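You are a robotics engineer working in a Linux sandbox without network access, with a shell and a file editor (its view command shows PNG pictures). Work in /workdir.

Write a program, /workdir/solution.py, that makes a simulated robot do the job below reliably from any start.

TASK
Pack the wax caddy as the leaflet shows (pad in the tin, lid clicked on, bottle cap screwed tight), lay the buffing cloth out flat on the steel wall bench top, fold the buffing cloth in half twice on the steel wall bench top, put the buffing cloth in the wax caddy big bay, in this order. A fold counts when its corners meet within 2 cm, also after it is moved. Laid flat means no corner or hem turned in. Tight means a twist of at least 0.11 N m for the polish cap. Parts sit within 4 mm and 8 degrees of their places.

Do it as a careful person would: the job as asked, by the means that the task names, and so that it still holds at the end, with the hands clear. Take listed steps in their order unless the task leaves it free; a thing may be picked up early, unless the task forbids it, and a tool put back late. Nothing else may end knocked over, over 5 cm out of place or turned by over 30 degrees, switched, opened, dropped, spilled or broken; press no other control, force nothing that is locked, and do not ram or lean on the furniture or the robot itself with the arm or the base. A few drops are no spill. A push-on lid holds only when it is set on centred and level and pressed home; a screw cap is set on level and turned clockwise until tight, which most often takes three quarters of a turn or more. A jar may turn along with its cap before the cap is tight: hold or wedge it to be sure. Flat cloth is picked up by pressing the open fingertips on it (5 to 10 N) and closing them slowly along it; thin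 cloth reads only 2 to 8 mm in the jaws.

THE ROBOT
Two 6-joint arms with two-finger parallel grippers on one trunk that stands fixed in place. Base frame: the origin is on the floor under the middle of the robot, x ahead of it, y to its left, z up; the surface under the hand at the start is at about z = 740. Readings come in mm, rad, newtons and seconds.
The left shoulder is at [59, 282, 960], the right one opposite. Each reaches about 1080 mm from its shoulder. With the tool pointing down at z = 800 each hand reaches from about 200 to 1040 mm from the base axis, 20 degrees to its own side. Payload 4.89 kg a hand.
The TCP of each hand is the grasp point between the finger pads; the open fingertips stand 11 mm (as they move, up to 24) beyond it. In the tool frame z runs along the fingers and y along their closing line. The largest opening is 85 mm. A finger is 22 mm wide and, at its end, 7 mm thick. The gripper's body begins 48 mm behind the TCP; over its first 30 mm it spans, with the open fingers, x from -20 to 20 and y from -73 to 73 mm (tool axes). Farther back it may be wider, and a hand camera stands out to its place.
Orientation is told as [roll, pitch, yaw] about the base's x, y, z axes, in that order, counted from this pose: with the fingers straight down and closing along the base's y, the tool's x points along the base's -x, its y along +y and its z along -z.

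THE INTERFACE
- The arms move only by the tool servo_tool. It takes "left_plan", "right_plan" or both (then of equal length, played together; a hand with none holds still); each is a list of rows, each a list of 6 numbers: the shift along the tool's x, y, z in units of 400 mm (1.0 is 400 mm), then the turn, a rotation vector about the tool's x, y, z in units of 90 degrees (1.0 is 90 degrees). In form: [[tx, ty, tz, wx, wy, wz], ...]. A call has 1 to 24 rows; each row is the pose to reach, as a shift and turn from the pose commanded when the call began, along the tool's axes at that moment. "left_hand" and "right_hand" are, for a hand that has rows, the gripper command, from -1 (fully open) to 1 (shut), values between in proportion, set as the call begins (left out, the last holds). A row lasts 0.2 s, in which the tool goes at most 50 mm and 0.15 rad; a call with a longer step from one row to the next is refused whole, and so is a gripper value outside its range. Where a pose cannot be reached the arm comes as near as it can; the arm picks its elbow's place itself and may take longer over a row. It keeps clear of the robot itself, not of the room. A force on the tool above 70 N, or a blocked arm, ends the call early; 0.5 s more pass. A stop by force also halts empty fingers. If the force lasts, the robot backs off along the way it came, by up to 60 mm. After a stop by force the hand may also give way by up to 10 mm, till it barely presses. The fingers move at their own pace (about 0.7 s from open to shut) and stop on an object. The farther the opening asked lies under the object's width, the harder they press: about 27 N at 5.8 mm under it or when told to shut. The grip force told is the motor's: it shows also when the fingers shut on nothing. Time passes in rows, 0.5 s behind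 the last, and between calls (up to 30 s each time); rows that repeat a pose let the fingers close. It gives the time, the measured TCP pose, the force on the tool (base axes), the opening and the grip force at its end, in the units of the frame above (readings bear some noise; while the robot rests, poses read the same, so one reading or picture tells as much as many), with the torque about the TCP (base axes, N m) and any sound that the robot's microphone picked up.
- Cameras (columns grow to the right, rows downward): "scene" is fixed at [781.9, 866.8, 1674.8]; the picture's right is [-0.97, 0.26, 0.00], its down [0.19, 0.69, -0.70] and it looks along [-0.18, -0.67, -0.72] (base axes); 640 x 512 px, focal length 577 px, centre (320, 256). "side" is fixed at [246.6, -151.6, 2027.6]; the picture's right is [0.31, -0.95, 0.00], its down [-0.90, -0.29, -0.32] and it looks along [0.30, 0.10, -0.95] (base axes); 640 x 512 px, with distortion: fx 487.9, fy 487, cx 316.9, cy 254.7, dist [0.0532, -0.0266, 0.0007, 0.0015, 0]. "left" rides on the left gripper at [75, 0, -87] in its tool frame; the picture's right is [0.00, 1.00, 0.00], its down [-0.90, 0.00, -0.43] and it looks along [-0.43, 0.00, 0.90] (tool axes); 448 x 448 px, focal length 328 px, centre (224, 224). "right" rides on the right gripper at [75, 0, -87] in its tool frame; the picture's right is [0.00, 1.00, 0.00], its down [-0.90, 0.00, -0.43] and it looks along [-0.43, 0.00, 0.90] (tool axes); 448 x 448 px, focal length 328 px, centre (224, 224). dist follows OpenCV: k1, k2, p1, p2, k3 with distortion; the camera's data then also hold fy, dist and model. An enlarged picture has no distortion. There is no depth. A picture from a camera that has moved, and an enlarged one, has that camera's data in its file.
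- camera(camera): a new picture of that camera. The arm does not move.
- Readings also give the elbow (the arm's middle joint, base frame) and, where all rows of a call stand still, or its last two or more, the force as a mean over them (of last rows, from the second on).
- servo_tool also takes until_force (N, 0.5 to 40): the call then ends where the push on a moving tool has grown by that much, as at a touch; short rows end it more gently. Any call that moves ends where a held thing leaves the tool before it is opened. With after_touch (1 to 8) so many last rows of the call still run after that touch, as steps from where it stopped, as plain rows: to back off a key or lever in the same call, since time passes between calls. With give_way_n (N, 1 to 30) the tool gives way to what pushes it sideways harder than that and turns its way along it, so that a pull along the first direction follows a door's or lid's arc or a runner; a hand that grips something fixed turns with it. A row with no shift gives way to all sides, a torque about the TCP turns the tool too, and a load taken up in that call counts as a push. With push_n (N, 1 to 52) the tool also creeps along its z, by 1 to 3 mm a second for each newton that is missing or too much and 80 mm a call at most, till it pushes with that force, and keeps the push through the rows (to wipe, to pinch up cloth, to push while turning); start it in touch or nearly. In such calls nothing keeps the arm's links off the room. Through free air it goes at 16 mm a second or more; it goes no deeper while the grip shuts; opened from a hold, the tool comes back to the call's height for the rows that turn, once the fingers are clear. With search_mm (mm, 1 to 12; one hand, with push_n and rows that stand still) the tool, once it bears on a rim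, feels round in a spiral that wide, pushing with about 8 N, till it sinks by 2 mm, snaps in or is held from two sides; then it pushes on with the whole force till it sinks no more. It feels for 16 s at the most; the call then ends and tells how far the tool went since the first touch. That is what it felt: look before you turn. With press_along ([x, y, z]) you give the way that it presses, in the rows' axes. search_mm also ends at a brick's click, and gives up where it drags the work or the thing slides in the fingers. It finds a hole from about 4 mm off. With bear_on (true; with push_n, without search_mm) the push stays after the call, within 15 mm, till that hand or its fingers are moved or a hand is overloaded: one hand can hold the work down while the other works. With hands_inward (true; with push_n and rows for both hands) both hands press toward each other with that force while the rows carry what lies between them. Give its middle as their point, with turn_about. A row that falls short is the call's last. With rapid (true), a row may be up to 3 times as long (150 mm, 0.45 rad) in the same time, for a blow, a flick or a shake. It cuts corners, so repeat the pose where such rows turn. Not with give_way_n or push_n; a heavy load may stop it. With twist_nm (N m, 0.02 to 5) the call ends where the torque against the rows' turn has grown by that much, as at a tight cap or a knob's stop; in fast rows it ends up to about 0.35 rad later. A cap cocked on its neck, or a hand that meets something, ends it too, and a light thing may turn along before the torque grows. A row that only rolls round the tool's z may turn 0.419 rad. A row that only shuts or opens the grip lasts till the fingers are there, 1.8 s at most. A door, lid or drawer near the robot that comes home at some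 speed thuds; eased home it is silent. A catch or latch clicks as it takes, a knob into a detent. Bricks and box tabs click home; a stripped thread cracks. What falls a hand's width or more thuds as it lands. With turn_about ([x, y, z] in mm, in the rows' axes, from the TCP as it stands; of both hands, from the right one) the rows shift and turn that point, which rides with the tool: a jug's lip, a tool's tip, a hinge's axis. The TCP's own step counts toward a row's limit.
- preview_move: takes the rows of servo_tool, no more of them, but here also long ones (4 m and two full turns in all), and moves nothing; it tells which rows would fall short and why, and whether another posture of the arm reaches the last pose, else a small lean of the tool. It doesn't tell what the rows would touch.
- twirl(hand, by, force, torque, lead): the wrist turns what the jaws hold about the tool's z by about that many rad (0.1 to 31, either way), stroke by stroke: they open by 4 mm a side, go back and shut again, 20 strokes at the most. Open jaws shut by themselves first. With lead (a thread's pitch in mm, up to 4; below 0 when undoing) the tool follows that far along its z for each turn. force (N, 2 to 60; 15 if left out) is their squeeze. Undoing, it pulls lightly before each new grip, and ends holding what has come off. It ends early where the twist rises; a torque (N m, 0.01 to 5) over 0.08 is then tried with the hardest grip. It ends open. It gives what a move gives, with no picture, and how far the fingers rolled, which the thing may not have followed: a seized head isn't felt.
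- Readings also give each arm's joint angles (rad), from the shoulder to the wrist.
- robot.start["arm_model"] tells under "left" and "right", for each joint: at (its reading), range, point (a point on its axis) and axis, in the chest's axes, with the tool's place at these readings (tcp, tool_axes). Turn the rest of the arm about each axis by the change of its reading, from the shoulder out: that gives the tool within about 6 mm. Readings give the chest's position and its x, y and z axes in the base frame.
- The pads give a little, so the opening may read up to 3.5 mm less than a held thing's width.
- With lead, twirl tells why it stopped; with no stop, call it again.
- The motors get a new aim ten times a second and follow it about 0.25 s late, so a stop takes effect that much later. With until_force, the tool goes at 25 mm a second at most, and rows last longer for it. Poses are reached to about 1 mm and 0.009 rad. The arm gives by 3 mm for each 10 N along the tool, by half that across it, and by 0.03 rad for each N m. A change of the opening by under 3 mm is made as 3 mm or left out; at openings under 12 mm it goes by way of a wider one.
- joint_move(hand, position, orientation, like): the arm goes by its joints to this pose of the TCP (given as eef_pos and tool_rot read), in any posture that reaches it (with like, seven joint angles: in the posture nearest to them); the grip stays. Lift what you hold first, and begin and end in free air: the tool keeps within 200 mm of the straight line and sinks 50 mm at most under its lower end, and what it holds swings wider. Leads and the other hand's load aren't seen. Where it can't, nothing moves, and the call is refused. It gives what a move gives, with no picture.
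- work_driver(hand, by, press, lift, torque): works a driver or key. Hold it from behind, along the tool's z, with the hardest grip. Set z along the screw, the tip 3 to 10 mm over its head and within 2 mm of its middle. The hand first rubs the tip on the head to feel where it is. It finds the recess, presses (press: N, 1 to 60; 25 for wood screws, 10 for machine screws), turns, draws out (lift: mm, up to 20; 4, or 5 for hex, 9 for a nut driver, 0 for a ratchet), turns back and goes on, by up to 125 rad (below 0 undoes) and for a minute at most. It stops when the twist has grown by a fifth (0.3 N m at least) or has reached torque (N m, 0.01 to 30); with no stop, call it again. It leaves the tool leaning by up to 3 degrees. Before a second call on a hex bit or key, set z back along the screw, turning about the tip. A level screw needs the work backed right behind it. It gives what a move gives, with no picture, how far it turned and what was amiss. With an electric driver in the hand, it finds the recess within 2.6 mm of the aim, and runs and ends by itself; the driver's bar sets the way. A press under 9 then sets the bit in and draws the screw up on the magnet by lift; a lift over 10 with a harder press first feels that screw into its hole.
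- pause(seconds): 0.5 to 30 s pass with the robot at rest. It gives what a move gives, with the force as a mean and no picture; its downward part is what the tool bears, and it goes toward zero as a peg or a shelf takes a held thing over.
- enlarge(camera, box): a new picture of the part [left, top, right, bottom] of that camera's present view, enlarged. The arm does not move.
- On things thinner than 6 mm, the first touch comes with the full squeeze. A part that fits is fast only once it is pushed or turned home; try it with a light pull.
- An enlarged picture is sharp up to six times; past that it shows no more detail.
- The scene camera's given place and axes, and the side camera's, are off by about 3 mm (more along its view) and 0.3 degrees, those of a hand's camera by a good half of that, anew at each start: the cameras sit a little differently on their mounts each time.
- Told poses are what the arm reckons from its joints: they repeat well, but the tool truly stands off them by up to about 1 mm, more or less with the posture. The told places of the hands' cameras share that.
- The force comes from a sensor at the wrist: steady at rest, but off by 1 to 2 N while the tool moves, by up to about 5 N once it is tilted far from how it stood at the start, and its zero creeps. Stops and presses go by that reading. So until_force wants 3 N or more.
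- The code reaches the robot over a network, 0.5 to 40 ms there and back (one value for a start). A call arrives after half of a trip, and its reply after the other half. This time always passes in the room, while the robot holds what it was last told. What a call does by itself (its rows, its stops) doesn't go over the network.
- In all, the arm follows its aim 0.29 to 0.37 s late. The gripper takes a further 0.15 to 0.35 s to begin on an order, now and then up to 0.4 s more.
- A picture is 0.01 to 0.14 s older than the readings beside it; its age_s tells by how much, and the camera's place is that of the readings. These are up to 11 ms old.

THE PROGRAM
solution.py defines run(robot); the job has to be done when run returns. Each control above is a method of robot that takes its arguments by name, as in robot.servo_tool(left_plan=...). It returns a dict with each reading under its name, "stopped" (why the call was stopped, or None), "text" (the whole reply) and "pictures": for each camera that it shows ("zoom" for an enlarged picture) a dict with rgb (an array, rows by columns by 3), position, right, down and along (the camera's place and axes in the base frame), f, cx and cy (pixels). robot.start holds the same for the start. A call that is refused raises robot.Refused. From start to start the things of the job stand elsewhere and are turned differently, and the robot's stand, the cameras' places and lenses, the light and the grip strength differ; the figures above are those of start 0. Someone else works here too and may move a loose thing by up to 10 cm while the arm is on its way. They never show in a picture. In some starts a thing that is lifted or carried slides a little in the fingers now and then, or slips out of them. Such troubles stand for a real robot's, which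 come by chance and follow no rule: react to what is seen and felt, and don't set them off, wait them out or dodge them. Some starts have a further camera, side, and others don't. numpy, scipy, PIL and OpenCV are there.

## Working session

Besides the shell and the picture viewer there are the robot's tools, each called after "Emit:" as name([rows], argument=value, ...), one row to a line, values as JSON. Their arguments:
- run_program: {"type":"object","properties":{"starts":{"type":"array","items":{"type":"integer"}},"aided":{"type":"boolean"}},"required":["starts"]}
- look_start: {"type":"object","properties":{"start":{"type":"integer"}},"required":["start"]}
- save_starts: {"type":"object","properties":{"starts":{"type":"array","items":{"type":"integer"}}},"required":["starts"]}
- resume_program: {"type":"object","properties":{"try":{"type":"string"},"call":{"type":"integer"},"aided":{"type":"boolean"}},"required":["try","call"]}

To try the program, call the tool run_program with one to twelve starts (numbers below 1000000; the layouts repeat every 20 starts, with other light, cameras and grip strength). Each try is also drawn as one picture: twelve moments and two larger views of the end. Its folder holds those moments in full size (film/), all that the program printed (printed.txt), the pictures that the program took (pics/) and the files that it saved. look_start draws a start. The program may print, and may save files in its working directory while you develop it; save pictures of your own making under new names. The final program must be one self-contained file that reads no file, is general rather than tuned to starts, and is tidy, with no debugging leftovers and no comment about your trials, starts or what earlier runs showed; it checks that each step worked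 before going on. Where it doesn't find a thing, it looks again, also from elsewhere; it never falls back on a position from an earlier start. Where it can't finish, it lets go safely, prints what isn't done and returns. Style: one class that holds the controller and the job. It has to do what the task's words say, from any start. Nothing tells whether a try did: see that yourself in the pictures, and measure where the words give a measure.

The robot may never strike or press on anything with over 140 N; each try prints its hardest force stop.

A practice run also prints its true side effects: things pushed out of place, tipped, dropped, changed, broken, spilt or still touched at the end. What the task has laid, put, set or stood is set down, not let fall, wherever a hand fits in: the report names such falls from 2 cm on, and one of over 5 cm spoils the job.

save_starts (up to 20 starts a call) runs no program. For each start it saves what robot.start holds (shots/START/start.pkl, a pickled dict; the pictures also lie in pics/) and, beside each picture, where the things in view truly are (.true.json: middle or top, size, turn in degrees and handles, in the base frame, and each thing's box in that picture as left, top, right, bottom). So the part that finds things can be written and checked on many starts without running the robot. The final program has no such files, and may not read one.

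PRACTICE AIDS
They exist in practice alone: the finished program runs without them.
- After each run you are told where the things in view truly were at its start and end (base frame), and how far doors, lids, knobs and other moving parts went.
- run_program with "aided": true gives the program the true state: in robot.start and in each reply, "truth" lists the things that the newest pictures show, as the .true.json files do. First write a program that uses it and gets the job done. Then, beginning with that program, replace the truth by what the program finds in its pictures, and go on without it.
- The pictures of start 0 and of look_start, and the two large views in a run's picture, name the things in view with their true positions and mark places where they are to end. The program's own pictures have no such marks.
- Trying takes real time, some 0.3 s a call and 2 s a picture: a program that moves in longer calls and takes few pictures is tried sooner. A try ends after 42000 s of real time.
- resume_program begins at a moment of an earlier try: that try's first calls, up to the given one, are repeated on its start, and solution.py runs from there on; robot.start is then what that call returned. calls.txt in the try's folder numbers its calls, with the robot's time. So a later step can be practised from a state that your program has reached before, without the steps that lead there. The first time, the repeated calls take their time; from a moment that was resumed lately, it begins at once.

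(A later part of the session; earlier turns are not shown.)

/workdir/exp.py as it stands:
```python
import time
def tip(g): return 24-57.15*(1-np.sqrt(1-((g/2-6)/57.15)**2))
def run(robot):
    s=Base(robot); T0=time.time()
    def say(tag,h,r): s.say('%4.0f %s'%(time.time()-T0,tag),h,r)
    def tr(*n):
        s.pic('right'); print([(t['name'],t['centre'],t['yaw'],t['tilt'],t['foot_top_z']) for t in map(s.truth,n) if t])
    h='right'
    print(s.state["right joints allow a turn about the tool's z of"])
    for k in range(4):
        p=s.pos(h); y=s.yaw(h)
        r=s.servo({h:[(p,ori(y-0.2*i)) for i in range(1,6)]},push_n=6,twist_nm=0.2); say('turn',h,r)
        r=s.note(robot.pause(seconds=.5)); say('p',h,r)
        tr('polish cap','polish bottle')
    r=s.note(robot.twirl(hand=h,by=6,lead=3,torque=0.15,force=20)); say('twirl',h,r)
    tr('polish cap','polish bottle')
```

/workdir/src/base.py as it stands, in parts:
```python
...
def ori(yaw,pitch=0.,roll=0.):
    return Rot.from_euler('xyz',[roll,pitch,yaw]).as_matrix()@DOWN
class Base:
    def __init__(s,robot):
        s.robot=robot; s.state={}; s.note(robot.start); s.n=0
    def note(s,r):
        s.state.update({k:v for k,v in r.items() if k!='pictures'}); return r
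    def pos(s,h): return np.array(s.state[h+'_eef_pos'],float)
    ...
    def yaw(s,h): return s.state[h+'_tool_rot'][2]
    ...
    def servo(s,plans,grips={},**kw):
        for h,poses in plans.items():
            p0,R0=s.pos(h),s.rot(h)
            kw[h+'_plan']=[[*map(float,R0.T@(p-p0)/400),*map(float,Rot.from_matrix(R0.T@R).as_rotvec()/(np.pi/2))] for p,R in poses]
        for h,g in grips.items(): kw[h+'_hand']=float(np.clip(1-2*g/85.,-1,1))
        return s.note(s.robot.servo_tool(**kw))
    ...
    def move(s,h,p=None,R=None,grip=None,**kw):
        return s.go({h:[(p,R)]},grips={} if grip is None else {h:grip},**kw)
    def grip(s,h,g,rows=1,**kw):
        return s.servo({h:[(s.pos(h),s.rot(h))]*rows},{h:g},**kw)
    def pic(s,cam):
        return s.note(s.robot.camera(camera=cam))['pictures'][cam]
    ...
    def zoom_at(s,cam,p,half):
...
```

Emit:
resume_program(try="004_start0", call=79, aided=true)

```text
start 0: the program crashed; ended at 144 s after 0 calls; force stops 0; side effects: wx cap is still touched; picture: runs/005_start0/film.png
truly, at the start (base frame, mm): paste wax tin middle [597.0, 390.0, 759.0], turned 129.0 degrees; polish bottle middle [530.0, 265.0, 784.0], turned 117.0 degrees; detail brush middle [672.0, 163.0, 778.0], turned -102.0 degrees; applicator pad middle [622.0, -25.0, 748.0], turned 128.0 degrees; wax tin lid middle [555.0, 167.0, 752.0], turned 110.0 degrees; polish cap middle [729.0, 4.0, 748.0], turned -41.0 degrees; buffing cloth middle [817.0, 313.0, 755.0], its own corners [[843.0, 354.0, 741.0], [905.0, 299.0, 758.0], [734.0, 218.0, 742.0], [780.0, 389.0, 741.0]], 30% lying open; steel wall bench top top [680.0, -45.0, 740.0], turned -90.0 degrees; wax caddy big bay top [691.0, -380.0, 744.0], turned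 -90.0 degrees; wax caddy middle [730.0, -380.0, 755.0], turned -90.0 degrees; leaflet middle [936.0, -19.0, 873.0], turned -93.0 degrees
truly, at the end (base frame, mm): paste wax tin middle [842.0, -314.0, 763.0], turned 127.0 degrees; polish bottle middle [840.0, -392.0, 788.0], turned 117.0 degrees; detail brush middle [672.0, 163.0, 778.0], turned -102.0 degrees; applicator pad middle [840.0, -315.0, 786.0], turned 128.0 degrees; wax tin lid middle [605.0, 232.0, 752.0], turned 109.0 degrees; polish cap middle [840.0, -392.0, 835.0], turned -42.0 degrees; buffing cloth middle [817.0, 313.0, 755.0], its own corners [[843.0, 354.0, 741.0], [905.0, 299.0, 758.0], [734.0, 218.0, 742.0], [780.0, 389.0, 741.0]], 30% lying open; steel wall bench top top [680.0, -45.0, 740.0], turned -90.0 degrees; wax caddy big bay top [692.0, -380.0, 744.0], turned -90.0 degrees; wax caddy middle [731.0, -380.0, 755.0], turned -90.0 degrees; leaflet middle [936.0, -19.0, 873.0], turned -93.0 degrees
Traceback (most recent call last):
  File "solution.py", line 70, in run
    print(s.state["right joints allow a turn about the tool's z of"])
          ~~~~~~~^^^^^^^^^^^^^^^^^^^^^^^^^^^^^^^^^^^^^^^^^^^^^^^^^^^
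KeyError: "right joints allow a turn about the tool's z of"
```

```bash
cd /workdir; d=$(ls -d runs/* | tail -1); cat $d/printed.txt | cut -c1-420
```

```text
Traceback (most recent call last):
  File "solution.py", line 70, in run
    print(s.state["right joints allow a turn about the tool's z of"])
          ~~~~~~~^^^^^^^^^^^^^^^^^^^^^^^^^^^^^^^^^^^^^^^^^^^^^^^^^^^
KeyError: "right joints allow a turn about the tool's z of"
```

```bash
cd /workdir; sed -i "s/s.note(robot.start); s.n=0/s.note(robot.start); s.n=0\n        if 'left_eef_pos' not in s.state: s.note(robot.pause(seconds=.5))/" src/base.py; sed -i "/joints allow/d" exp.py; cat src/base.py exp.py > solution.py; python3 -m py_compile solution.py
```

```text
(no output)
```

Emit:
resume_program(try="004_start0", call=79, aided=true)

```text
start 0: the program ran to its end; ended at 184 s after 14 calls; force stops 0; side effects: none; picture: runs/006_start0/film.png
truly, at the start (base frame, mm): paste wax tin middle [597.0, 390.0, 759.0], turned 129.0 degrees; polish bottle middle [530.0, 265.0, 784.0], turned 117.0 degrees; detail brush middle [672.0, 163.0, 778.0], turned -102.0 degrees; applicator pad middle [622.0, -25.0, 748.0], turned 128.0 degrees; wax tin lid middle [555.0, 167.0, 752.0], turned 110.0 degrees; polish cap middle [729.0, 4.0, 748.0], turned -41.0 degrees; buffing cloth middle [817.0, 313.0, 755.0], its own corners [[843.0, 354.0, 741.0], [905.0, 299.0, 758.0], [734.0, 218.0, 742.0], [780.0, 389.0, 741.0]], 30% lying open; steel wall bench top top [680.0, -45.0, 740.0], turned -90.0 degrees; wax caddy big bay top [691.0, -380.0, 744.0], turned -90.0 degrees; wax caddy middle [730.0, -380.0, 755.0], turned -90.0 degrees; leaflet middle [936.0, -19.0, 873.0], turned -93.0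 degrees
truly, at the end (base frame, mm): paste wax tin middle [842.0, -314.0, 763.0], turned 127.0 degrees; polish bottle middle [841.0, -389.0, 788.0], turned 137.0 degrees; detail brush middle [672.0, 163.0, 778.0], turned -102.0 degrees; applicator pad middle [840.0, -315.0, 786.0], turned 128.0 degrees; wax tin lid middle [605.0, 232.0, 752.0], turned 109.0 degrees; polish cap middle [841.0, -389.0, 833.0], turned 105.0 degrees; buffing cloth middle [817.0, 313.0, 755.0], its own corners [[843.0, 354.0, 741.0], [905.0, 299.0, 758.0], [734.0, 218.0, 742.0], [780.0, 389.0, 741.0]], 30% lying open; steel wall bench top top [680.0, -45.0, 740.0], turned -90.0 degrees; wax caddy big bay top [692.0, -380.0, 744.0], turned -90.0 degrees; wax caddy middle [731.0, -380.0, 755.0], turned -90.0 degrees; leaflet middle [936.0, -19.0, 873.0], turned -93.0 degrees; wing nut middle [610.0, 770.0, 750.0], turned -90.0 degrees
  11 turn t 146.1 [841.1, -391.8, 854.4] [-0.005, -0.002, 0.564] F [1.0, -0.1, 5.5] T [0.0, 0.06, 0.04] open 24.8 26.8 | None []
  15 p t 147.2 [841.0, -391.7, 854.4] [-0.005, -0.002, 0.562] F [1.1, -0.1, 5.1] T [0.0, 0.09, 0.01] open 24.8 27.1 | None []
[('polish cap', [840.0, -392.0, 835.0], -99.0, 0, [826.0, 843.0]), ('polish bottle', [840.0, -392.0, 788.0], 111.0, 0, [744.0, 833.0])]
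  28 turn t 148.9 [841.4, -391.9, 854.2] [-0.002, 0.005, -0.438] F [-1.0, -1.0, 5.5] T [-0.03, 0.02, 0.02] open 24.8 26.4 | None []
  34 p t 149.9 [841.1, -392.0, 854.1] [0.0, 0.003, -0.438] F [0.4, -1.0, 5.3] T [0.04, -0.04, 0.0] open 24.8 27.1 | None []
[('polish cap', [840.0, -391.0, 834.0], -156.0, 0, [826.0, 843.0]), ('polish bottle', [840.0, -391.0, 788.0], 107.0, 0, [744.0, 833.0])]
  45 turn t 151.7 [840.9, -392.1, 853.7] [0.0, 0.004, -1.433] F [-1.0, 0.0, 5.7] T [0.03, 0.1, 0.04] open 24.8 26.8 | None []
  50 p t 152.7 [841.0, -392.1, 853.7] [0.0, 0.004, -1.434] F [-1.1, 0.4, 6.1] T [-0.02, 0.06, 0.02] open 24.8 27.2 | None []
[('polish cap', [840.0, -390.0, 834.0], 146.0, 0, [825.0, 842.0]), ('polish bottle', [840.0, -390.0, 788.0], 105.0, 0, [744.0, 833.0])]
  59 turn t 154.4 [841.5, -391.3, 853.4] [0.002, 0.003, -2.433] F [-0.3, 0.3, 3.1] T [0.01, -0.07, 0.04] open 24.8 27.1 | None []
  62 p t 155.5 [841.5, -391.3, 853.3] [0.002, 0.003, -2.433] F [-0.2, 0.0, 3.4] T [0.04, -0.07, 0.02] open 24.8 26.5 | None []
[('polish cap', [842.0, -390.0, 833.0], 89.0, 0, [825.0, 842.0]), ('polish bottle', [842.0, -390.0, 788.0], 99.0, 0, [744.0, 833.0])]
 145 twirl t 184.0 [841.7, -390.2, 852.8] [-0.003, 0.005, -2.152] F [0.2, -0.2, 0.0] T [0.04, 0.02, 0.0] open 37.5 0.0 | None ['fingers rolled: 6.004', 'strokes: 3']
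[('polish cap', [841.0, -389.0, 833.0], 105.0, 0, [825.0, 842.0]), ('polish bottle', [841.0, -389.0, 788.0], 137.0, 0, [744.0, 833.0])]
```

```bash
cd /workdir; d=$(ls -d runs/* | tail -1); cat $d/printed.txt | cut -c1-420
```

```text
  11 turn t 146.1 [841.1, -391.8, 854.4] [-0.005, -0.002, 0.564] F [1.0, -0.1, 5.5] T [0.0, 0.06, 0.04] open 24.8 26.8 | None []
  15 p t 147.2 [841.0, -391.7, 854.4] [-0.005, -0.002, 0.562] F [1.1, -0.1, 5.1] T [0.0, 0.09, 0.01] open 24.8 27.1 | None []
[('polish cap', [840.0, -392.0, 835.0], -99.0, 0, [826.0, 843.0]), ('polish bottle', [840.0, -392.0, 788.0], 111.0, 0, [744.0, 833.0])]
  28 turn t 148.9 [841.4, -391.9, 854.2] [-0.002, 0.005, -0.438] F [-1.0, -1.0, 5.5] T [-0.03, 0.02, 0.02] open 24.8 26.4 | None []
  34 p t 149.9 [841.1, -392.0, 854.1] [0.0, 0.003, -0.438] F [0.4, -1.0, 5.3] T [0.04, -0.04, 0.0] open 24.8 27.1 | None []
[('polish cap', [840.0, -391.0, 834.0], -156.0, 0, [826.0, 843.0]), ('polish bottle', [840.0, -391.0, 788.0], 107.0, 0, [744.0, 833.0])]
  45 turn t 151.7 [840.9, -392.1, 853.7] [0.0, 0.004, -1.433] F [-1.0, 0.0, 5.7] T [0.03, 0.1, 0.04] open 24.8 26.8 | None []
  50 p t 152.7 [841.0, -392.1, 853.7] [0.0, 0.004, -1.434] F [-1.1, 0.4, 6.1] T [-0.02, 0.06, 0.02] open 24.8 27.2 | None []
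[('polish cap', [840.0, -390.0, 834.0], 146.0, 0, [825.0, 842.0]), ('polish bottle', [840.0, -390.0, 788.0], 105.0, 0, [744.0, 833.0])]
  59 turn t 154.4 [841.5, -391.3, 853.4] [0.002, 0.003, -2.433] F [-0.3, 0.3, 3.1] T [0.01, -0.07, 0.04] open 24.8 27.1 | None []
  62 p t 155.5 [841.5, -391.3, 853.3] [0.002, 0.003, -2.433] F [-0.2, 0.0, 3.4] T [0.04, -0.07, 0.02] open 24.8 26.5 | None []
[('polish cap', [842.0, -390.0, 833.0], 89.0, 0, [825.0, 842.0]), ('polish bottle', [842.0, -390.0, 788.0], 99.0, 0, [744.0, 833.0])]
 145 twirl t 184.0 [841.7, -390.2, 852.8] [-0.003, 0.005, -2.152] F [0.2, -0.2, 0.0] T [0.04, 0.02, 0.0] open 37.5 0.0 | None ['fingers rolled: 6.004', 'strokes: 3']
[('polish cap', [841.0, -389.0, 833.0], 105.0, 0, [825.0, 842.0]), ('polish bottle', [841.0, -389.0, 788.0], 137.0, 0, [744.0, 833.0])]
```

```bash
cd /workdir
cat > exp.py <<'E'
import time
def tip(g): return 24.3-57.15*(1-np.sqrt(1-((g/2-6)/57.15)**2))
def run(robot):
    s=Base(robot); T0=time.time()
    def say(tag,h,r): s.say('%4.0f %s'%(time.time()-T0,tag),h,r)
    def tr(*n):
        s.pic('right'); print([(t['name'],t['centre'],t['yaw'],t['tilt'],t['foot_top_z']) for t in map(s.truth,n) if t])
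    h='right'; Y=[s.yaw(h)]
    def turn(by,n,push,**kw):
        p=s.pos(h); y=s.yaw(h)
        r=s.servo({h:[(p,ori(y-by*i/n)) for i in range(1,n+1)]},push_n=push,**kw); say('turn',h,r)
        tr('polish cap','polish bottle'); return r
    turn(1.2,4,6); turn(1.2,4,25); turn(1.2,4,25,twist_nm=.15)
    turn(.3,3,25,twist_nm=.15);turn(.3,3,25,twist_nm=.15)
    s.grip(h,36); p=s.pos(h); y=s.yaw(h)
    s.servo({h:[(p,ori(y+.4*i)) for i in range(1,8)]}); r=s.grip(h,0); say('regrip',h,r)
    for k in range(8):
        r=turn(.2,2,25)
        if s.state['right_wrist_torque'][2]>.2: break
    r=s.note(robot.pause(seconds=.5)); say('p',h,r)
    r=s.grip(h,40); say('open',h,r); p=s.pos(h); s.move(h,[p[0],p[1],900]); tr('polish cap','polish bottle','wax caddy')
    def pick(h,xy,d,ztip,yaw):
        r=s.move(h,[*xy,900],ori(yaw),grip=min(85,d+20),step=48)
        r=s.move(h,[*xy,ztip+tip(d)],ori(yaw),step=35)
        r=s.grip(h,0); say('grip',h,r)
        r=s.move(h,[*xy,900],ori(yaw),step=45)
    def put(h,xy,d,z,yaw,f=5):
        r=s.move(h,[*xy,900],ori(yaw),step=48)
        r=s.move(h,[*xy,z+20],ori(yaw),step=35,hold=1); say('above',h,r)
        r=s.move(h,[*xy,z-8],ori(yaw),step=4,until_force=f); say('touch',h,r)
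    s.move(h,None,ori(np.pi/2))
    pick(h,[605,232],58,748,np.pi/2)
    put(h,[841.7,-314.3],58,782+tip(58),np.pi/2); tr('wax tin lid')
    for f in (10,20,30,40):
        r=s.grip(h,0,rows=4,push_n=f); say('push%d'%f,h,r); 
    tr('wax tin lid','paste wax tin')
    r=s.grip(h,68); say('open',h,r); p=s.pos(h); s.move(h,[p[0],p[1],900]); tr('wax tin lid','paste wax tin','applicator pad')
    s.zoom_at('scene',[841,-350,790],70)
E
cat src/base.py exp.py > solution.py; python3 -m py_compile solution.py
```

```text
(no output)
```

Emit:
resume_program(try="004_start0", call=79, aided=true)

```text
start 0: the program ran to its end; ended at 204 s after 53 calls; force stops 0; side effects: none; picture: runs/007_start0/film.png
truly, at the start (base frame, mm): paste wax tin middle [597.0, 390.0, 759.0], turned 129.0 degrees; polish bottle middle [530.0, 265.0, 784.0], turned 117.0 degrees; detail brush middle [672.0, 163.0, 778.0], turned -102.0 degrees; applicator pad middle [622.0, -25.0, 748.0], turned 128.0 degrees; wax tin lid middle [555.0, 167.0, 752.0], turned 110.0 degrees; polish cap middle [729.0, 4.0, 748.0], turned -41.0 degrees; buffing cloth middle [817.0, 313.0, 755.0], its own corners [[843.0, 354.0, 741.0], [905.0, 299.0, 758.0], [734.0, 218.0, 742.0], [780.0, 389.0, 741.0]], 30% lying open; steel wall bench top top [680.0, -45.0, 740.0], turned -90.0 degrees; wax caddy big bay top [691.0, -380.0, 744.0], turned -90.0 degrees; wax caddy middle [730.0, -380.0, 755.0], turned -90.0 degrees; leaflet middle [936.0, -19.0, 873.0], turned -93.0 degrees
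truly, at the end (base frame, mm): paste wax tin middle [845.0, -313.0, 763.0], turned 126.0 degrees; polish bottle middle [844.0, -391.0, 788.0], turned 19.0 degrees; detail brush middle [672.0, 163.0, 778.0], turned -102.0 degrees; applicator pad middle [843.0, -314.0, 786.0], turned 127.0 degrees; wax tin lid middle [845.0, -314.0, 788.0], turned 104.0 degrees; polish cap middle [844.0, -391.0, 833.0], turned -12.0 degrees; buffing cloth middle [817.0, 313.0, 755.0], its own corners [[843.0, 354.0, 741.0], [905.0, 299.0, 758.0], [734.0, 218.0, 742.0], [780.0, 389.0, 741.0]], 30% lying open; steel wall bench top top [680.0, -45.0, 740.0], turned -90.0 degrees; wax caddy big bay top [694.0, -379.0, 744.0], turned -91.0 degrees; wax caddy middle [733.0, -379.0, 755.0], turned -91.0 degrees; leaflet middle [936.0, -19.0, 873.0], turned -93.0 degrees; wing nut middle [610.0, 770.0, 750.0], turned -90.0 degrees
[743.0, 833.0])]
 141 turn t 166.4 [842.9, -390.9, 840.0] [0.002, -0.002, -1.428] F [-0.4, 1.2, 24.4] T [0.02, 0.09, 0.12] open 24.8 26.3 | None []
[('polish cap', [843.0, -392.0, 833.0], -11.0, 0, [824.0, 841.0]), ('polish bottle', [843.0, -391.0, 788.0], 20.0, 0, [743.0, 833.0])]
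 146 p t 167.4 [842.9, -391.0, 840.0] [0.002, -0.002, -1.431] F [-0.5, 1.6, 24.6] T [-0.03, 0.05, 0.01] open 24.8 27.1 | None []
 153 open t 169.6 [843.3, -390.9, 840.7] [0.0, -0.002, -1.433] F [-0.2, 0.0, -0.1] T [0.0, -0.01, 0.0] open 40.0 0.1 | None []
[('polish cap', [843.0, -391.0, 833.0], -11.0, 0, [825.0, 842.0]), ('polish bottle', [843.0, -391.0, 788.0], 20.0, 0, [744.0, 833.0]), ('wax caddy', [731.0, -380.0, 755.0], -90.0, 0, [740.0, 770.0])]
 183 grip t 185.8 [604.8, 232.2, 767.7] [0.002, 0.0, 1.568] F [0.3, 0.0, 0.5] T [0.01, 0.04, 0.0] open 57.5 26.9 | None []
 210 above t 192.0 [842.4, -313.8, 821.1] [0.0, -0.002, 1.569] F [-0.1, 0.0, 0.4] T [0.01, 0.01, 0.01] open 57.5 26.7 | None []
 222 touch t 193.9 [842.1, -314.1, 802.8] [0.0, -0.002, 1.569] F [0.4, 0.5, 1.5] T [-0.05, 0.09, 0.01] open 57.5 26.9 | stopped in row 7 (right hand): the force on the tool changed by as much as was asked; the commanded pose now lies on the row's line, as far along as the tool got ["stopped in row 7 (right hand): the force on the tool changed by as much as was asked; the commanded pose now lies on the row's line, as far along as the tool got"]
[('wax tin lid', [841.0, -314.0, 788.0], 109.0, 0, [775.0, 800.0])]
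 233 push10 t 195.5 [842.8, -314.2, 802.8] [-0.002, 0.0, 1.569] F [-0.8, 0.0, 9.6] T [-0.03, 0.12, 0.02] open 57.5 26.9 | None []
 244 push20 t 196.9 [842.9, -314.3, 801.1] [-0.005, -0.002, 1.569] F [-1.3, 0.9, 17.8] T [0.03, 0.07, 0.02] open 57.5 26.7 | None []
 255 push30 t 198.4 [842.9, -314.0, 788.7] [-0.003, 0.0, 1.569] F [-1.8, -1.0, 16.8] T [0.03, 0.07, 0.02] open 57.2 25.2 | None []
 269 push40 t 199.9 [843.1, -314.1, 784.1] [-0.005, 0.0, 1.571] F [-4.5, -1.8, 36.0] T [0.01, 0.32, 0.1] open 56.7 24.8 | None []
[('wax tin lid', [843.0, -314.0, 788.0], 105.0, 0, [776.0, 800.0]), ('paste wax tin', [843.0, -314.0, 763.0], 127.0, 0, [744.0, 782.0])]
 282 open t 202.1 [843.9, -314.1, 783.6] [-0.007, 0.0, 1.571] F [0.0, 0.2, -2.8] T [0.0, 0.05, -0.02] open 69.1 0.0 | None []
[('wax tin lid', [845.0, -314.0, 788.0], 104.0, 0, [775.0, 800.0]), ('paste wax tin', [845.0, -313.0, 763.0], 126.0, 0, [744.0, 782.0]), ('applicator pad', [843.0, -314.0, 786.0], 127.0, 0, [778.0, 794.0])]
```

```bash
cd /workdir; d=$(ls -d runs/* | tail -1); head -30 $d/printed.txt | cut -c1-220
```

```text
  10 turn t 145.9 [841.3, -391.9, 854.4] [-0.003, 0.0, 0.365] F [-0.3, -0.4, 5.9] T [0.01, 0.07, 0.04] open 24.8 27.1 | None []
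[('polish cap', [840.0, -392.0, 835.0], -110.0, 0, [826.0, 843.0]), ('polish bottle', [840.0, -392.0, 788.0], 108.0, 0, [744.0, 833.0])]
  21 turn t 147.5 [842.0, -392.7, 851.2] [0.002, -0.003, -0.834] F [-1.6, -2.6, 20.2] T [-0.15, 0.08, 0.04] open 24.8 26.4 | None []
[('polish cap', [841.0, -391.0, 834.0], 178.0, 0, [825.0, 843.0]), ('polish bottle', [841.0, -391.0, 788.0], 107.0, 0, [744.0, 833.0])]
  32 turn t 149.1 [841.8, -392.2, 849.9] [-0.003, 0.002, -2.035] F [-3.7, -1.4, 23.4] T [0.14, 0.08, 0.05] open 24.8 26.7 | None []
[('polish cap', [842.0, -390.0, 833.0], 109.0, 1, [825.0, 842.0]), ('polish bottle', [841.0, -391.0, 789.0], 107.0, 1, [744.0, 833.0])]
  43 turn t 150.4 [841.9, -392.0, 849.4] [0.0, 0.009, -2.337] F [-3.5, -1.1, 22.8] T [0.13, 0.09, 0.04] open 24.8 27.3 | None []
[('polish cap', [842.0, -390.0, 833.0], 92.0, 1, [825.0, 842.0]), ('polish bottle', [842.0, -391.0, 789.0], 106.0, 1, [744.0, 833.0])]
  53 turn t 151.7 [841.9, -392.1, 849.0] [0.004, 0.0, -2.632] F [-3.5, -0.3, 23.8] T [0.02, 0.11, 0.04] open 24.8 27.0 | None []
[('polish cap', [842.0, -391.0, 833.0], 75.0, 1, [824.0, 842.0]), ('polish bottle', [842.0, -391.0, 788.0], 106.0, 1, [744.0, 833.0])]
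  80 regrip t 157.4 [841.6, -391.6, 840.4] [0.0, 0.009, 0.167] F [-0.9, 0.2, 8.3] T [0.04, -0.04, -0.02] open 25.1 26.6 | None []
  88 turn t 158.5 [841.7, -391.1, 840.2] [0.0, -0.007, -0.028] F [-2.4, 1.6, 23.0] T [0.05, 0.04, 0.19] open 24.8 26.7 | None []
[('polish cap', [843.0, -390.0, 833.0], 69.0, 0, [824.0, 841.0]), ('polish bottle', [843.0, -390.0, 788.0], 99.0, 0, [744.0, 833.0])]
  95 turn t 159.6 [841.5, -390.4, 840.1] [0.0, 0.0, -0.224] F [-2.6, 3.9, 24.3] T [-0.01, 0.11, 0.1] open 24.8 26.3 | None []
[('polish cap', [843.0, -390.0, 833.0], 57.0, 0, [824.0, 841.0]), ('polish bottle', [843.0, -390.0, 788.0], 88.0, 0, [744.0, 833.0])]
 103 turn t 160.7 [842.0, -391.1, 840.1] [0.002, 0.0, -0.427] F [-2.5, 1.2, 24.6] T [0.07, 0.09, 0.14] open 24.8 26.8 | None []
[('polish cap', [843.0, -391.0, 833.0], 46.0, 0, [824.0, 841.0]), ('polish bottle', [843.0, -391.0, 788.0], 77.0, 0, [743.0, 833.0])]
 111 turn t 161.8 [842.1, -390.9, 840.1] [0.002, 0.002, -0.628] F [-2.8, 2.9, 24.9] T [0.09, 0.1, 0.16] open 24.8 26.2 | None []
[('polish cap', [843.0, -391.0, 833.0], 34.0, 0, [824.0, 841.0]), ('polish bottle', [843.0, -390.0, 788.0], 65.0, 0, [743.0, 833.0])]
 118 turn t 163.0 [842.5, -390.6, 840.1] [-0.002, 0.0, -0.826] F [-3.0, 3.1, 27.1] T [0.21, 0.02, 0.17] open 24.8 27.1 | None []
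[('polish cap', [843.0, -391.0, 833.0], 23.0, 0, [824.0, 841.0]), ('polish bottle', [843.0, -391.0, 788.0], 54.0, 0, [743.0, 833.0])]
 126 turn t 164.1 [842.4, -391.0, 840.1] [0.0, -0.002, -1.03] F [-2.6, 1.2, 24.8] T [0.09, 0.08, 0.13] open 24.8 27.2 | None []
[('polish cap', [843.0, -391.0, 833.0], 11.0, 0, [824.0, 841.0]), ('polish bottle', [843.0, -391.0, 788.0], 42.0, 0, [743.0, 833.0])]
 134 turn t 165.2 [842.8, -391.2, 839.9] [0.002, -0.002, -1.223] F [0.4, 0.7, 24.1] T [-0.02, -0.04, 0.13] open 24.8 26.7 | None []
[('polish cap', [843.0, -392.0, 833.0], 0.0, 0, [824.0, 841.0]), ('polish bottle', [843.0, -392.0, 788.0], 31.0, 0, [743.0, 833.0])]
 141 turn t 166.4 [842.9, -390.9, 840.0] [0.002, -0.002, -1.428] F [-0.4, 1.2, 24.4] T [0.02, 0.09, 0.12] open 24.8 26.3 | None []
[('polish cap', [843.0, -392.0, 833.0], -11.0, 0, [824.0, 841.0]), ('polish bottle', [843.0, -391.0, 788.0], 20.0, 0, [743.0, 833.0])]
 146 p t 167.4 [842.9, -391.0, 840.0] [0.002, -0.002, -1.431] F [-0.5, 1.6, 24.6] T [-0.03, 0.05, 0.01] open 24.8 27.1 | None []
 153 open t 169.6 [843.3, -390.9, 840.7] [0.0, -0.002, -1.433] F [-0.2, 0.0, -0.1] T [0.0, -0.01, 0.0] open 40.0 0.1 | None []
[('polish cap', [843.0, -391.0, 833.0], -11.0, 0, [825.0, 842.0]), ('polish bottle', [843.0, -391.0, 788.0], 20.0, 0, [744.0, 833.0]), ('wax caddy', [731.0, -380.0, 755.0], -90.0, 0, [740.0, 770.0])]
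```

```bash
cd /workdir
cat > exp.py <<'E'
import time
def tip(g): return 24.3-57.15*(1-np.sqrt(1-((g/2-6)/57.15)**2))
def run(robot):
    s=Base(robot); T0=time.time()
    def say(tag,h,r): s.say('%4.0f %s'%(time.time()-T0,tag),h,r)
    def tr(*n):
        s.zoom_at('scene',[841,-360,800],60); print([(t['name'],t['centre'],t['yaw'],t['tilt'],t['foot_top_z']) for t in map(s.truth,n) if t])
    h='right'
    def turn(by,n,push,**kw):
        p=s.pos(h); y=s.yaw(h)
        r=s.servo({h:[(p,ori(y-by*i/n)) for i in range(1,n+1)]},push_n=push,**kw); say('turn',h,r); return r
    turn(2.1,6,7); turn(2.1,6,7); tr('polish cap','polish bottle')
    p=s.pos(h); s.move(h,p+[0,0,2]); s.grip(h,36); s.move(h,[841,-391,880]); y=s.yaw(h)
    s.servo({h:[(s.pos(h),ori(y+.4*i)) for i in range(1,8)]},{h:5})
    r=s.move(h,[841,-391,860],step=3,until_force=5); say('touch',h,r)
    r=s.grip(h,5,rows=4,push_n=45); say('press',h,r); tr('polish cap','polish bottle')
    for k in range(7):
        r=turn(.15,2,45); tr('polish cap','polish bottle')
        if s.state['right_wrist_torque'][2]>.24: break
    p=s.pos(h); s.move(h,[p[0],p[1],930]); tr('polish cap','polish bottle','wax caddy')
    def pick(h,xy,d,ztip,yaw):
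        r=s.move(h,[*xy,900],ori(yaw),grip=min(85,d+20),step=48)
        r=s.move(h,[*xy,ztip+tip(d)],ori(yaw),step=35)
        r=s.grip(h,0); say('grip',h,r)
        r=s.move(h,[*xy,900],ori(yaw),step=45)
    def put(h,xy,d,z,yaw,f=5):
        r=s.move(h,[*xy,900],ori(yaw),step=48)
        r=s.move(h,[*xy,z+10],ori(yaw),step=35,hold=1); say('above',h,r)
        r=s.move(h,[*xy,z-8],ori(yaw),step=4,until_force=f); say('touch',h,r)
    pick(h,[605,232],58,748,np.pi/2)
    put(h,[841.7,-314.3],58,784+tip(58),np.pi/2); tr('wax tin lid')
    r=s.grip(h,66); s.move(h,[841.7,-314.3,835]); s.grip(h,30)
    r=s.move(h,[841.7,-314.3,815],step=3,until_force=5); say('touch',h,r)
    for f in (20,30,40,50):
        r=s.grip(h,30,rows=4,push_n=f); say('push%d'%f,h,r); tr('wax tin lid')
    p=s.pos(h); s.move(h,[p[0],p[1],900]); tr('wax tin lid','paste wax tin','applicator pad')
E
cat src/base.py exp.py > solution.py; python3 -m py_compile solution.py
```

```text
(no output)
```

Emit:
resume_program(try="004_start0", call=79, aided=true)

```text
start 0: the program ran to its end; ended at 197 s after 64 calls; force stops 0; side effects: none; picture: runs/008_start0/film.png
truly, at the start (base frame, mm): paste wax tin middle [597.0, 390.0, 759.0], turned 129.0 degrees; polish bottle middle [530.0, 265.0, 784.0], turned 117.0 degrees; detail brush middle [672.0, 163.0, 778.0], turned -102.0 degrees; applicator pad middle [622.0, -25.0, 748.0], turned 128.0 degrees; wax tin lid middle [555.0, 167.0, 752.0], turned 110.0 degrees; polish cap middle [729.0, 4.0, 748.0], turned -41.0 degrees; buffing cloth middle [817.0, 313.0, 755.0], its own corners [[843.0, 354.0, 741.0], [905.0, 299.0, 758.0], [734.0, 218.0, 742.0], [780.0, 389.0, 741.0]], 30% lying open; steel wall bench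 top top [680.0, -45.0, 740.0], turned -90.0 degrees; wax caddy big bay top [691.0, -380.0, 744.0], turned -90.0 degrees; wax caddy middle [730.0, -380.0, 755.0], turned -90.0 degrees; leaflet middle [936.0, -19.0, 873.0], turned -93.0 degrees
truly, at the end (base frame, mm): paste wax tin middle [843.0, -314.0, 763.0], turned 127.0 degrees; polish bottle middle [843.0, -391.0, 788.0], turned 96.0 degrees; detail brush middle [672.0, 163.0, 778.0], turned -102.0 degrees; applicator pad middle [841.0, -315.0, 786.0], turned 128.0 degrees; wax tin lid middle [843.0, -314.0, 786.0], turned 109.0 degrees; polish cap middle [843.0, -391.0, 833.0], turned 17.0 degrees; buffing cloth middle [817.0, 313.0, 755.0], its own corners [[843.0, 354.0, 741.0], [905.0, 299.0, 758.0], [734.0, 218.0, 742.0], [780.0, 389.0, 741.0]], 30% lying open; steel wall bench top top [680.0, -45.0, 740.0], turned -90.0 degrees; wax caddy big bay top [693.0, -380.0, 744.0], turned -90.0 degrees; wax caddy middle [732.0, -380.0, 755.0], turned -90.0 degrees; leaflet middle [936.0, -19.0, 873.0], turned -93.0 degrees; wing nut middle [610.0, 770.0, 750.0], turned -90.0 degrees
le', [843.0, -391.0, 788.0], 97.0, 0, [744.0, 833.0])]
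[('polish cap', [843.0, -391.0, 833.0], 17.0, 0, [824.0, 841.0]), ('polish bottle', [843.0, -391.0, 788.0], 96.0, 0, [744.0, 833.0]), ('wax caddy', [731.0, -380.0, 755.0], -90.0, 0, [740.0, 770.0])]
 135 grip t 174.6 [605.3, 232.4, 767.3] [-0.002, -0.005, 1.572] F [0.0, 0.1, 0.2] T [-0.02, 0.01, 0.01] open 57.5 26.2 | None []
 155 above t 180.7 [841.6, -313.8, 813.1] [0.002, 0.002, 1.564] F [0.4, 0.4, 0.2] T [-0.04, 0.07, 0.01] open 57.5 26.9 | None []
 160 touch t 182.3 [841.9, -314.0, 802.7] [0.002, 0.0, 1.572] F [0.3, -0.6, 0.5] T [0.09, 0.04, 0.02] open 57.5 27.0 | stopped in row 5 (right hand): the force on the tool changed by as much as was asked; the commanded pose now lies on the row's line, as far along as the tool got ["stopped in row 5 (right hand): the force on the tool changed by as much as was asked; the commanded pose now lies on the row's line, as far along as the tool got"]
[('wax tin lid', [841.0, -314.0, 788.0], 109.0, 0, [775.0, 800.0])]
 177 touch t 188.2 [841.6, -313.9, 823.8] [0.002, 0.002, 1.572] F [-0.2, -0.2, 1.6] T [-0.02, 0.01, 0.01] open 30.5 0.3 | stopped in row 7 (right hand): the force on the tool changed by as much as was asked; the commanded pose now lies on the row's line, as far along as the tool got ["stopped in row 7 (right hand): the force on the tool changed by as much as was asked; the commanded pose now lies on the row's line, as far along as the tool got"]
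 185 push20 t 190.3 [842.4, -314.0, 822.5] [-0.005, 0.003, 1.572] F [-1.7, -0.7, 16.8] T [0.02, 0.13, 0.0] open 26.7 1.1 | None ['heard: snap']
[('wax tin lid', [842.0, -314.0, 786.0], 109.0, 0, [774.0, 799.0])]
 197 push30 t 191.9 [843.3, -313.7, 822.0] [-0.003, 0.003, 1.572] F [-3.7, -1.2, 29.5] T [0.04, 0.35, -0.01] open 28.1 4.0 | None []
[('wax tin lid', [842.0, -314.0, 786.0], 109.0, 0, [774.0, 799.0])]
 205 push40 t 193.5 [843.6, -313.6, 821.7] [-0.003, 0.003, 1.572] F [-4.4, -0.3, 41.0] T [0.02, 0.44, -0.03] open 29.2 5.9 | None []
[('wax tin lid', [843.0, -314.0, 786.0], 109.0, 0, [774.0, 799.0])]
 216 push50 t 195.8 [843.4, -313.9, 816.6] [-0.012, -0.002, 1.571] F [-5.6, 0.2, 41.7] T [0.01, 0.17, -0.02] open 48.3 16.9 | None []
[('wax tin lid', [843.0, -314.0, 786.0], 109.0, 0, [774.0, 798.0])]
[('wax tin lid', [843.0, -314.0, 786.0], 109.0, 0, [774.0, 799.0]), ('paste wax tin', [843.0, -314.0, 763.0], 127.0, 0, [744.0, 782.0]), ('applicator pad', [841.0, -315.0, 786.0], 128.0, 0, [778.0, 794.0])]
```

```bash
cd /workdir; d=$(ls -d runs/* | tail -1); cat $d/printed.txt | sed 's/stopped in row[^[]*//; s/"stopped in row[^"]*"/ST/' | cut -c1-200
```

```text
  13 turn t 146.3 [841.1, -391.9, 854.0] [0.0, 0.0, -0.532] F [-0.4, -0.8, 4.8] T [-0.09, 0.06, 0.03] open 24.8 27.1 | None []
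  23 turn t 148.2 [841.4, -391.6, 852.9] [0.0, 0.002, -2.635] F [-0.7, -0.1, 5.3] T [0.06, 0.01, 0.04] open 24.8 26.7 | None []
[('polish cap', [842.0, -390.0, 833.0], 78.0, 0, [825.0, 842.0]), ('polish bottle', [842.0, -390.0, 788.0], 97.0, 0, [744.0, 833.0])]
  54 touch t 155.5 [840.9, -390.5, 866.6] [0.003, 0.005, 0.168] F [-0.5, -0.2, 1.7] T [0.02, -0.03, 0.02] open 5.7 0.1 | [ST]
  60 press t 156.9 [842.1, -390.6, 866.0] [0.0, -0.003, 0.166] F [-5.7, 0.0, 40.9] T [-0.03, 0.27, 0.01] open 5.7 0.6 | None []
[('polish cap', [843.0, -390.0, 833.0], 78.0, 0, [824.0, 842.0]), ('polish bottle', [843.0, -390.0, 788.0], 97.0, 1, [744.0, 833.0])]
  70 turn t 158.1 [842.6, -390.5, 865.9] [0.0, -0.005, 0.019] F [-6.5, 0.3, 45.0] T [0.06, 0.36, 0.04] open 5.7 0.9 | None []
[('polish cap', [843.0, -390.0, 833.0], 69.0, 0, [824.0, 842.0]), ('polish bottle', [843.0, -390.0, 788.0], 97.0, 1, [744.0, 833.0])]
  77 turn t 159.3 [842.5, -390.7, 865.8] [0.004, -0.005, -0.132] F [-4.7, 1.1, 44.7] T [0.08, 0.27, 0.02] open 5.7 0.2 | None []
[('polish cap', [843.0, -390.0, 833.0], 60.0, 0, [824.0, 841.0]), ('polish bottle', [843.0, -390.0, 788.0], 97.0, 0, [744.0, 833.0])]
  84 turn t 160.5 [842.7, -390.2, 865.8] [-0.005, 0.0, -0.283] F [-4.2, 1.6, 46.2] T [0.14, 0.11, 0.05] open 5.7 0.5 | None []
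[('polish cap', [843.0, -390.0, 833.0], 52.0, 0, [824.0, 841.0]), ('polish bottle', [843.0, -390.0, 788.0], 97.0, 0, [744.0, 833.0])]
  90 turn t 161.7 [842.9, -390.3, 865.8] [0.0, 0.004, -0.429] F [-4.4, 1.0, 43.8] T [0.04, 0.08, 0.02] open 5.7 0.3 | None []
[('polish cap', [843.0, -391.0, 833.0], 43.0, 0, [824.0, 841.0]), ('polish bottle', [843.0, -390.0, 788.0], 97.0, 0, [744.0, 833.0])]
  97 turn t 162.9 [843.0, -390.1, 865.7] [-0.002, -0.002, -0.579] F [-3.7, 1.3, 44.4] T [0.09, 0.16, 0.03] open 5.7 0.1 | None []
[('polish cap', [843.0, -391.0, 833.0], 35.0, 0, [824.0, 841.0]), ('polish bottle', [843.0, -391.0, 788.0], 97.0, 0, [744.0, 833.0])]
 103 turn t 164.1 [843.1, -390.2, 865.6] [0.004, -0.002, -0.729] F [-4.2, 1.1, 44.5] T [0.05, 0.1, 0.03] open 5.7 0.4 | None []
[('polish cap', [843.0, -391.0, 833.0], 26.0, 0, [824.0, 841.0]), ('polish bottle', [843.0, -391.0, 788.0], 97.0, 0, [744.0, 833.0])]
 109 turn t 165.2 [843.2, -390.1, 865.5] [0.0, 0.0, -0.883] F [-1.9, 0.5, 44.1] T [0.02, 0.11, 0.03] open 5.7 0.3 | None []
[('polish cap', [843.0, -391.0, 832.0], 17.0, 0, [824.0, 841.0]), ('polish bottle', [843.0, -391.0, 788.0], 97.0, 0, [744.0, 833.0])]
[('polish cap', [843.0, -391.0, 833.0], 17.0, 0, [824.0, 841.0]), ('polish bottle', [843.0, -391.0, 788.0], 96.0, 0, [744.0, 833.0]), ('wax caddy', [731.0, -380.0, 755.0], -90.0, 0, [740.0, 770.0])]
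 135 grip t 174.6 [605.3, 232.4, 767.3] [-0.002, -0.005, 1.572] F [0.0, 0.1, 0.2] T [-0.02, 0.01, 0.01] open 57.5 26.2 | None []
 155 above t 180.7 [841.6, -313.8, 813.1] [0.002, 0.002, 1.564] F [0.4, 0.4, 0.2] T [-0.04, 0.07, 0.01] open 57.5 26.9 | None []
 160 touch t 182.3 [841.9, -314.0, 802.7] [0.002, 0.0, 1.572] F [0.3, -0.6, 0.5] T [0.09, 0.04, 0.02] open 57.5 27.0 | [ST]
[('wax tin lid', [841.0, -314.0, 788.0], 109.0, 0, [775.0, 800.0])]
 177 touch t 188.2 [841.6, -313.9, 823.8] [0.002, 0.002, 1.572] F [-0.2, -0.2, 1.6] T [-0.02, 0.01, 0.01] open 30.5 0.3 | [ST]
 185 push20 t 190.3 [842.4, -314.0, 822.5] [-0.005, 0.003, 1.572] F [-1.7, -0.7, 16.8] T [0.02, 0.13, 0.0] open 26.7 1.1 | None ['heard: snap']
[('wax tin lid', [842.0, -314.0, 786.0], 109.0, 0, [774.0, 799.0])]
 197 push30 t 191.9 [843.3, -313.7, 822.0] [-0.003, 0.003, 1.572] F [-3.7, -1.2, 29.5] T [0.04, 0.35, -0.01] open 28.1 4.0 | None []
[('wax tin lid', [842.0, -314.0, 786.0], 109.0, 0, [774.0, 799.0])]
 205 push40 t 193.5 [843.6, -313.6, 821.7] [-0.003, 0.003, 1.572] F [-4.4, -0.3, 41.0] T [0.02, 0.44, -0.03] open 29.2 5.9 | None []
[('wax tin lid', [843.0, -314.0, 786.0], 109.0, 0, [774.0, 799.0])]
 216 push50 t 195.8 [843.4, -313.9, 816.6] [-0.012, -0.002, 1.571] F [-5.6, 0.2, 41.7] T [0.01, 0.17, -0.02] open 48.3 16.9 | None []
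[('wax tin lid', [843.0, -314.0, 786.0], 109.0, 0, [774.0, 798.0])]
[('wax tin lid', [843.0, -314.0, 786.0], 109.0, 0, [774.0, 799.0]), ('paste wax tin', [843.0, -314.0, 763.0], 127.0, 0, [744.0, 782.0]), ('applicator pad', [841.0, -315.0, 786.0], 128.0, 0, [778.0, 79
```

```bash
cd /workdir
cat > exp.py <<'E'
import time
def tip(g): return 24.3-57.15*(1-np.sqrt(1-((g/2-6)/57.15)**2))
def run(robot):
    s=Base(robot); T0=time.time()
    def say(tag,h,r): s.say('%4.0f %s'%(time.time()-T0,tag),h,r)
    def tr(*n):
        s.zoom_at('scene',[841,-360,800],60); print([(t['name'],t['centre'],t['yaw'],t['tilt'],t['foot_top_z']) for t in map(s.truth,n) if t])
    h='right'
    def turn(by,n,push,**kw):
        p=s.pos(h); y=s.yaw(h)
        r=s.servo({h:[(p,ori(y-by*i/n)) for i in range(1,n+1)]},push_n=push,**kw); say('turn',h,r); return r
    turn(2.1,6,7); turn(2.1,6,7)
    p=s.pos(h); s.move(h,p+[0,0,2]); s.grip(h,36); s.move(h,[841,-391,880]); y=s.yaw(h)
    s.servo({h:[(s.pos(h),ori(y+.4*i)) for i in range(1,8)]},{h:0})
    s.servo({h:[(s.pos(h),ori(y+2.8+.4*i)) for i in range(1,6)]},{h:0})
    r=s.move(h,[841,-391,860],step=3,until_force=5); say('touch',h,r)
    r=s.grip(h,0,rows=4,push_n=48); say('press',h,r); tr('polish cap','polish bottle')
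    r=turn(3,24,48,twist_nm=.06); tr('polish cap','polish bottle')
    for k in range(6):
        r=turn(.1,2,48); tr('polish cap','polish bottle')
        if s.state['right_wrist_torque'][2]>.26: break
    r=s.note(robot.pause(seconds=.5)); say('p',h,r)
    p=s.pos(h); s.move(h,[p[0],p[1],930]); tr('polish cap','polish bottle','wax caddy')
E
cat src/base.py exp.py > solution.py; python3 -m py_compile solution.py
```

```text
(no output)
```

Emit:
resume_program(try="004_start0", call=79, aided=true)

```text
start 0: the program ran to its end; ended at 174 s after 36 calls; force stops 0; side effects: none; picture: runs/009_start0/film.png
truly, at the start (base frame, mm): paste wax tin middle [597.0, 390.0, 759.0], turned 129.0 degrees; polish bottle middle [530.0, 265.0, 784.0], turned 117.0 degrees; detail brush middle [672.0, 163.0, 778.0], turned -102.0 degrees; applicator pad middle [622.0, -25.0, 748.0], turned 128.0 degrees; wax tin lid middle [555.0, 167.0, 752.0], turned 110.0 degrees; polish cap middle [729.0, 4.0, 748.0], turned -41.0 degrees; buffing cloth middle [817.0, 313.0, 755.0], its own corners [[843.0, 354.0, 741.0], [905.0, 299.0, 758.0], [734.0, 218.0, 742.0], [780.0, 389.0, 741.0]], 30% lying open; steel wall bench top top [680.0, -45.0, 740.0], turned -90.0 degrees; wax caddy big bay top [691.0, -380.0, 744.0], turned -90.0 degrees; wax caddy middle [730.0, -380.0, 755.0], turned -90.0 degrees; leaflet middle [936.0, -19.0, 873.0], turned -93.0 degrees
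truly, at the end (base frame, mm): paste wax tin middle [842.0, -314.0, 763.0], turned 127.0 degrees; polish bottle middle [842.0, -390.0, 788.0], turned 96.0 degrees; detail brush middle [672.0, 163.0, 778.0], turned -102.0 degrees; applicator pad middle [840.0, -315.0, 786.0], turned 128.0 degrees; wax tin lid middle [605.0, 232.0, 752.0], turned 109.0 degrees; polish cap middle [842.0, -390.0, 832.0], turned -128.0 degrees; buffing cloth middle [817.0, 313.0, 755.0], its own corners [[843.0, 354.0, 741.0], [905.0, 299.0, 758.0], [734.0, 218.0, 742.0], [780.0, 389.0, 741.0]], 30% lying open; steel wall bench top top [680.0, -45.0, 740.0], turned -90.0 degrees; wax caddy big bay top [692.0, -380.0, 744.0], turned -90.0 degrees; wax caddy middle [731.0, -380.0, 755.0], turned -90.0 degrees; leaflet middle [936.0, -19.0, 873.0], turned -93.0 degrees; wing nut middle [610.0, 770.0, 750.0], turned -90.0 degrees
w's line, as far along as the tool got"]
  54 press t 158.6 [841.8, -390.4, 865.5] [-0.016, 0.007, 2.166] F [-5.2, 1.3, 42.2] T [0.21, 0.28, 0.01] open 0.0 16.9 | None []
[('polish cap', [843.0, -390.0, 833.0], 78.0, 0, [824.0, 842.0]), ('polish bottle', [842.0, -390.0, 788.0], 97.0, 0, [744.0, 833.0])]
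  83 turn t 164.6 [844.2, -391.2, 864.4] [-0.004, -0.007, -0.834] F [-1.6, 0.1, 46.7] T [0.21, 0.12, 0.04] open 0.0 17.0 | None []
[('polish cap', [843.0, -390.0, 832.0], -94.0, 0, [823.0, 840.0]), ('polish bottle', [843.0, -390.0, 788.0], 96.0, 0, [744.0, 833.0])]
  93 turn t 165.9 [844.2, -391.4, 864.3] [0.002, -0.002, -0.934] F [-0.4, -0.9, 46.6] T [0.09, 0.11, 0.01] open 0.0 17.4 | None []
[('polish cap', [843.0, -390.0, 831.0], -100.0, 0, [823.0, 840.0]), ('polish bottle', [843.0, -390.0, 788.0], 96.0, 0, [744.0, 833.0])]
 100 turn t 167.1 [844.0, -391.5, 864.3] [0.005, -0.004, -1.035] F [-0.4, -0.5, 47.7] T [0.09, 0.12, 0.04] open 0.0 16.7 | None []
[('polish cap', [843.0, -390.0, 831.0], -106.0, 0, [823.0, 840.0]), ('polish bottle', [843.0, -390.0, 788.0], 96.0, 0, [744.0, 833.0])]
 108 turn t 168.2 [844.2, -391.3, 864.2] [-0.004, -0.004, -1.134] F [-0.1, -1.5, 48.7] T [0.04, 0.05, 0.05] open 0.0 17.0 | None []
[('polish cap', [843.0, -390.0, 831.0], -111.0, 0, [823.0, 840.0]), ('polish bottle', [843.0, -390.0, 788.0], 96.0, 0, [744.0, 833.0])]
 115 turn t 169.4 [844.4, -391.7, 864.2] [-0.002, 0.005, -1.228] F [-1.0, -1.6, 48.8] T [-0.11, -0.06, 0.02] open 0.0 17.3 | None []
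[('polish cap', [843.0, -390.0, 831.0], -117.0, 0, [823.0, 840.0]), ('polish bottle', [843.0, -390.0, 788.0], 96.0, 0, [744.0, 833.0])]
 123 turn t 170.7 [844.1, -391.5, 864.1] [0.004, 0.0, -1.335] F [-0.7, -1.6, 46.7] T [-0.06, 0.03, 0.03] open 0.0 16.6 | None []
[('polish cap', [843.0, -390.0, 831.0], -123.0, 0, [823.0, 840.0]), ('polish bottle', [843.0, -390.0, 788.0], 96.0, 0, [744.0, 833.0])]
 132 turn t 171.9 [844.1, -391.5, 864.1] [0.0, 0.002, -1.431] F [-0.7, -1.7, 49.0] T [-0.08, 0.04, 0.03] open 0.0 17.4 | None []
[('polish cap', [843.0, -390.0, 831.0], -128.0, 0, [823.0, 840.0]), ('polish bottle', [843.0, -390.0, 788.0], 96.0, 0, [744.0, 833.0])]
 139 p t 173.0 [844.1, -391.4, 864.1] [0.0, 0.002, -1.433] F [-0.7, -1.7, 48.8] T [-0.06, 0.05, -0.01] open 0.0 17.0 | None []
[('polish cap', [842.0, -390.0, 832.0], -128.0, 0, [823.0, 840.0]), ('polish bottle', [842.0, -390.0, 788.0], 96.0, 0, [744.0, 833.0]), ('wax caddy', [731.0, -380.0, 755.0], -90.0, 0, [740.0, 770.0])]
```

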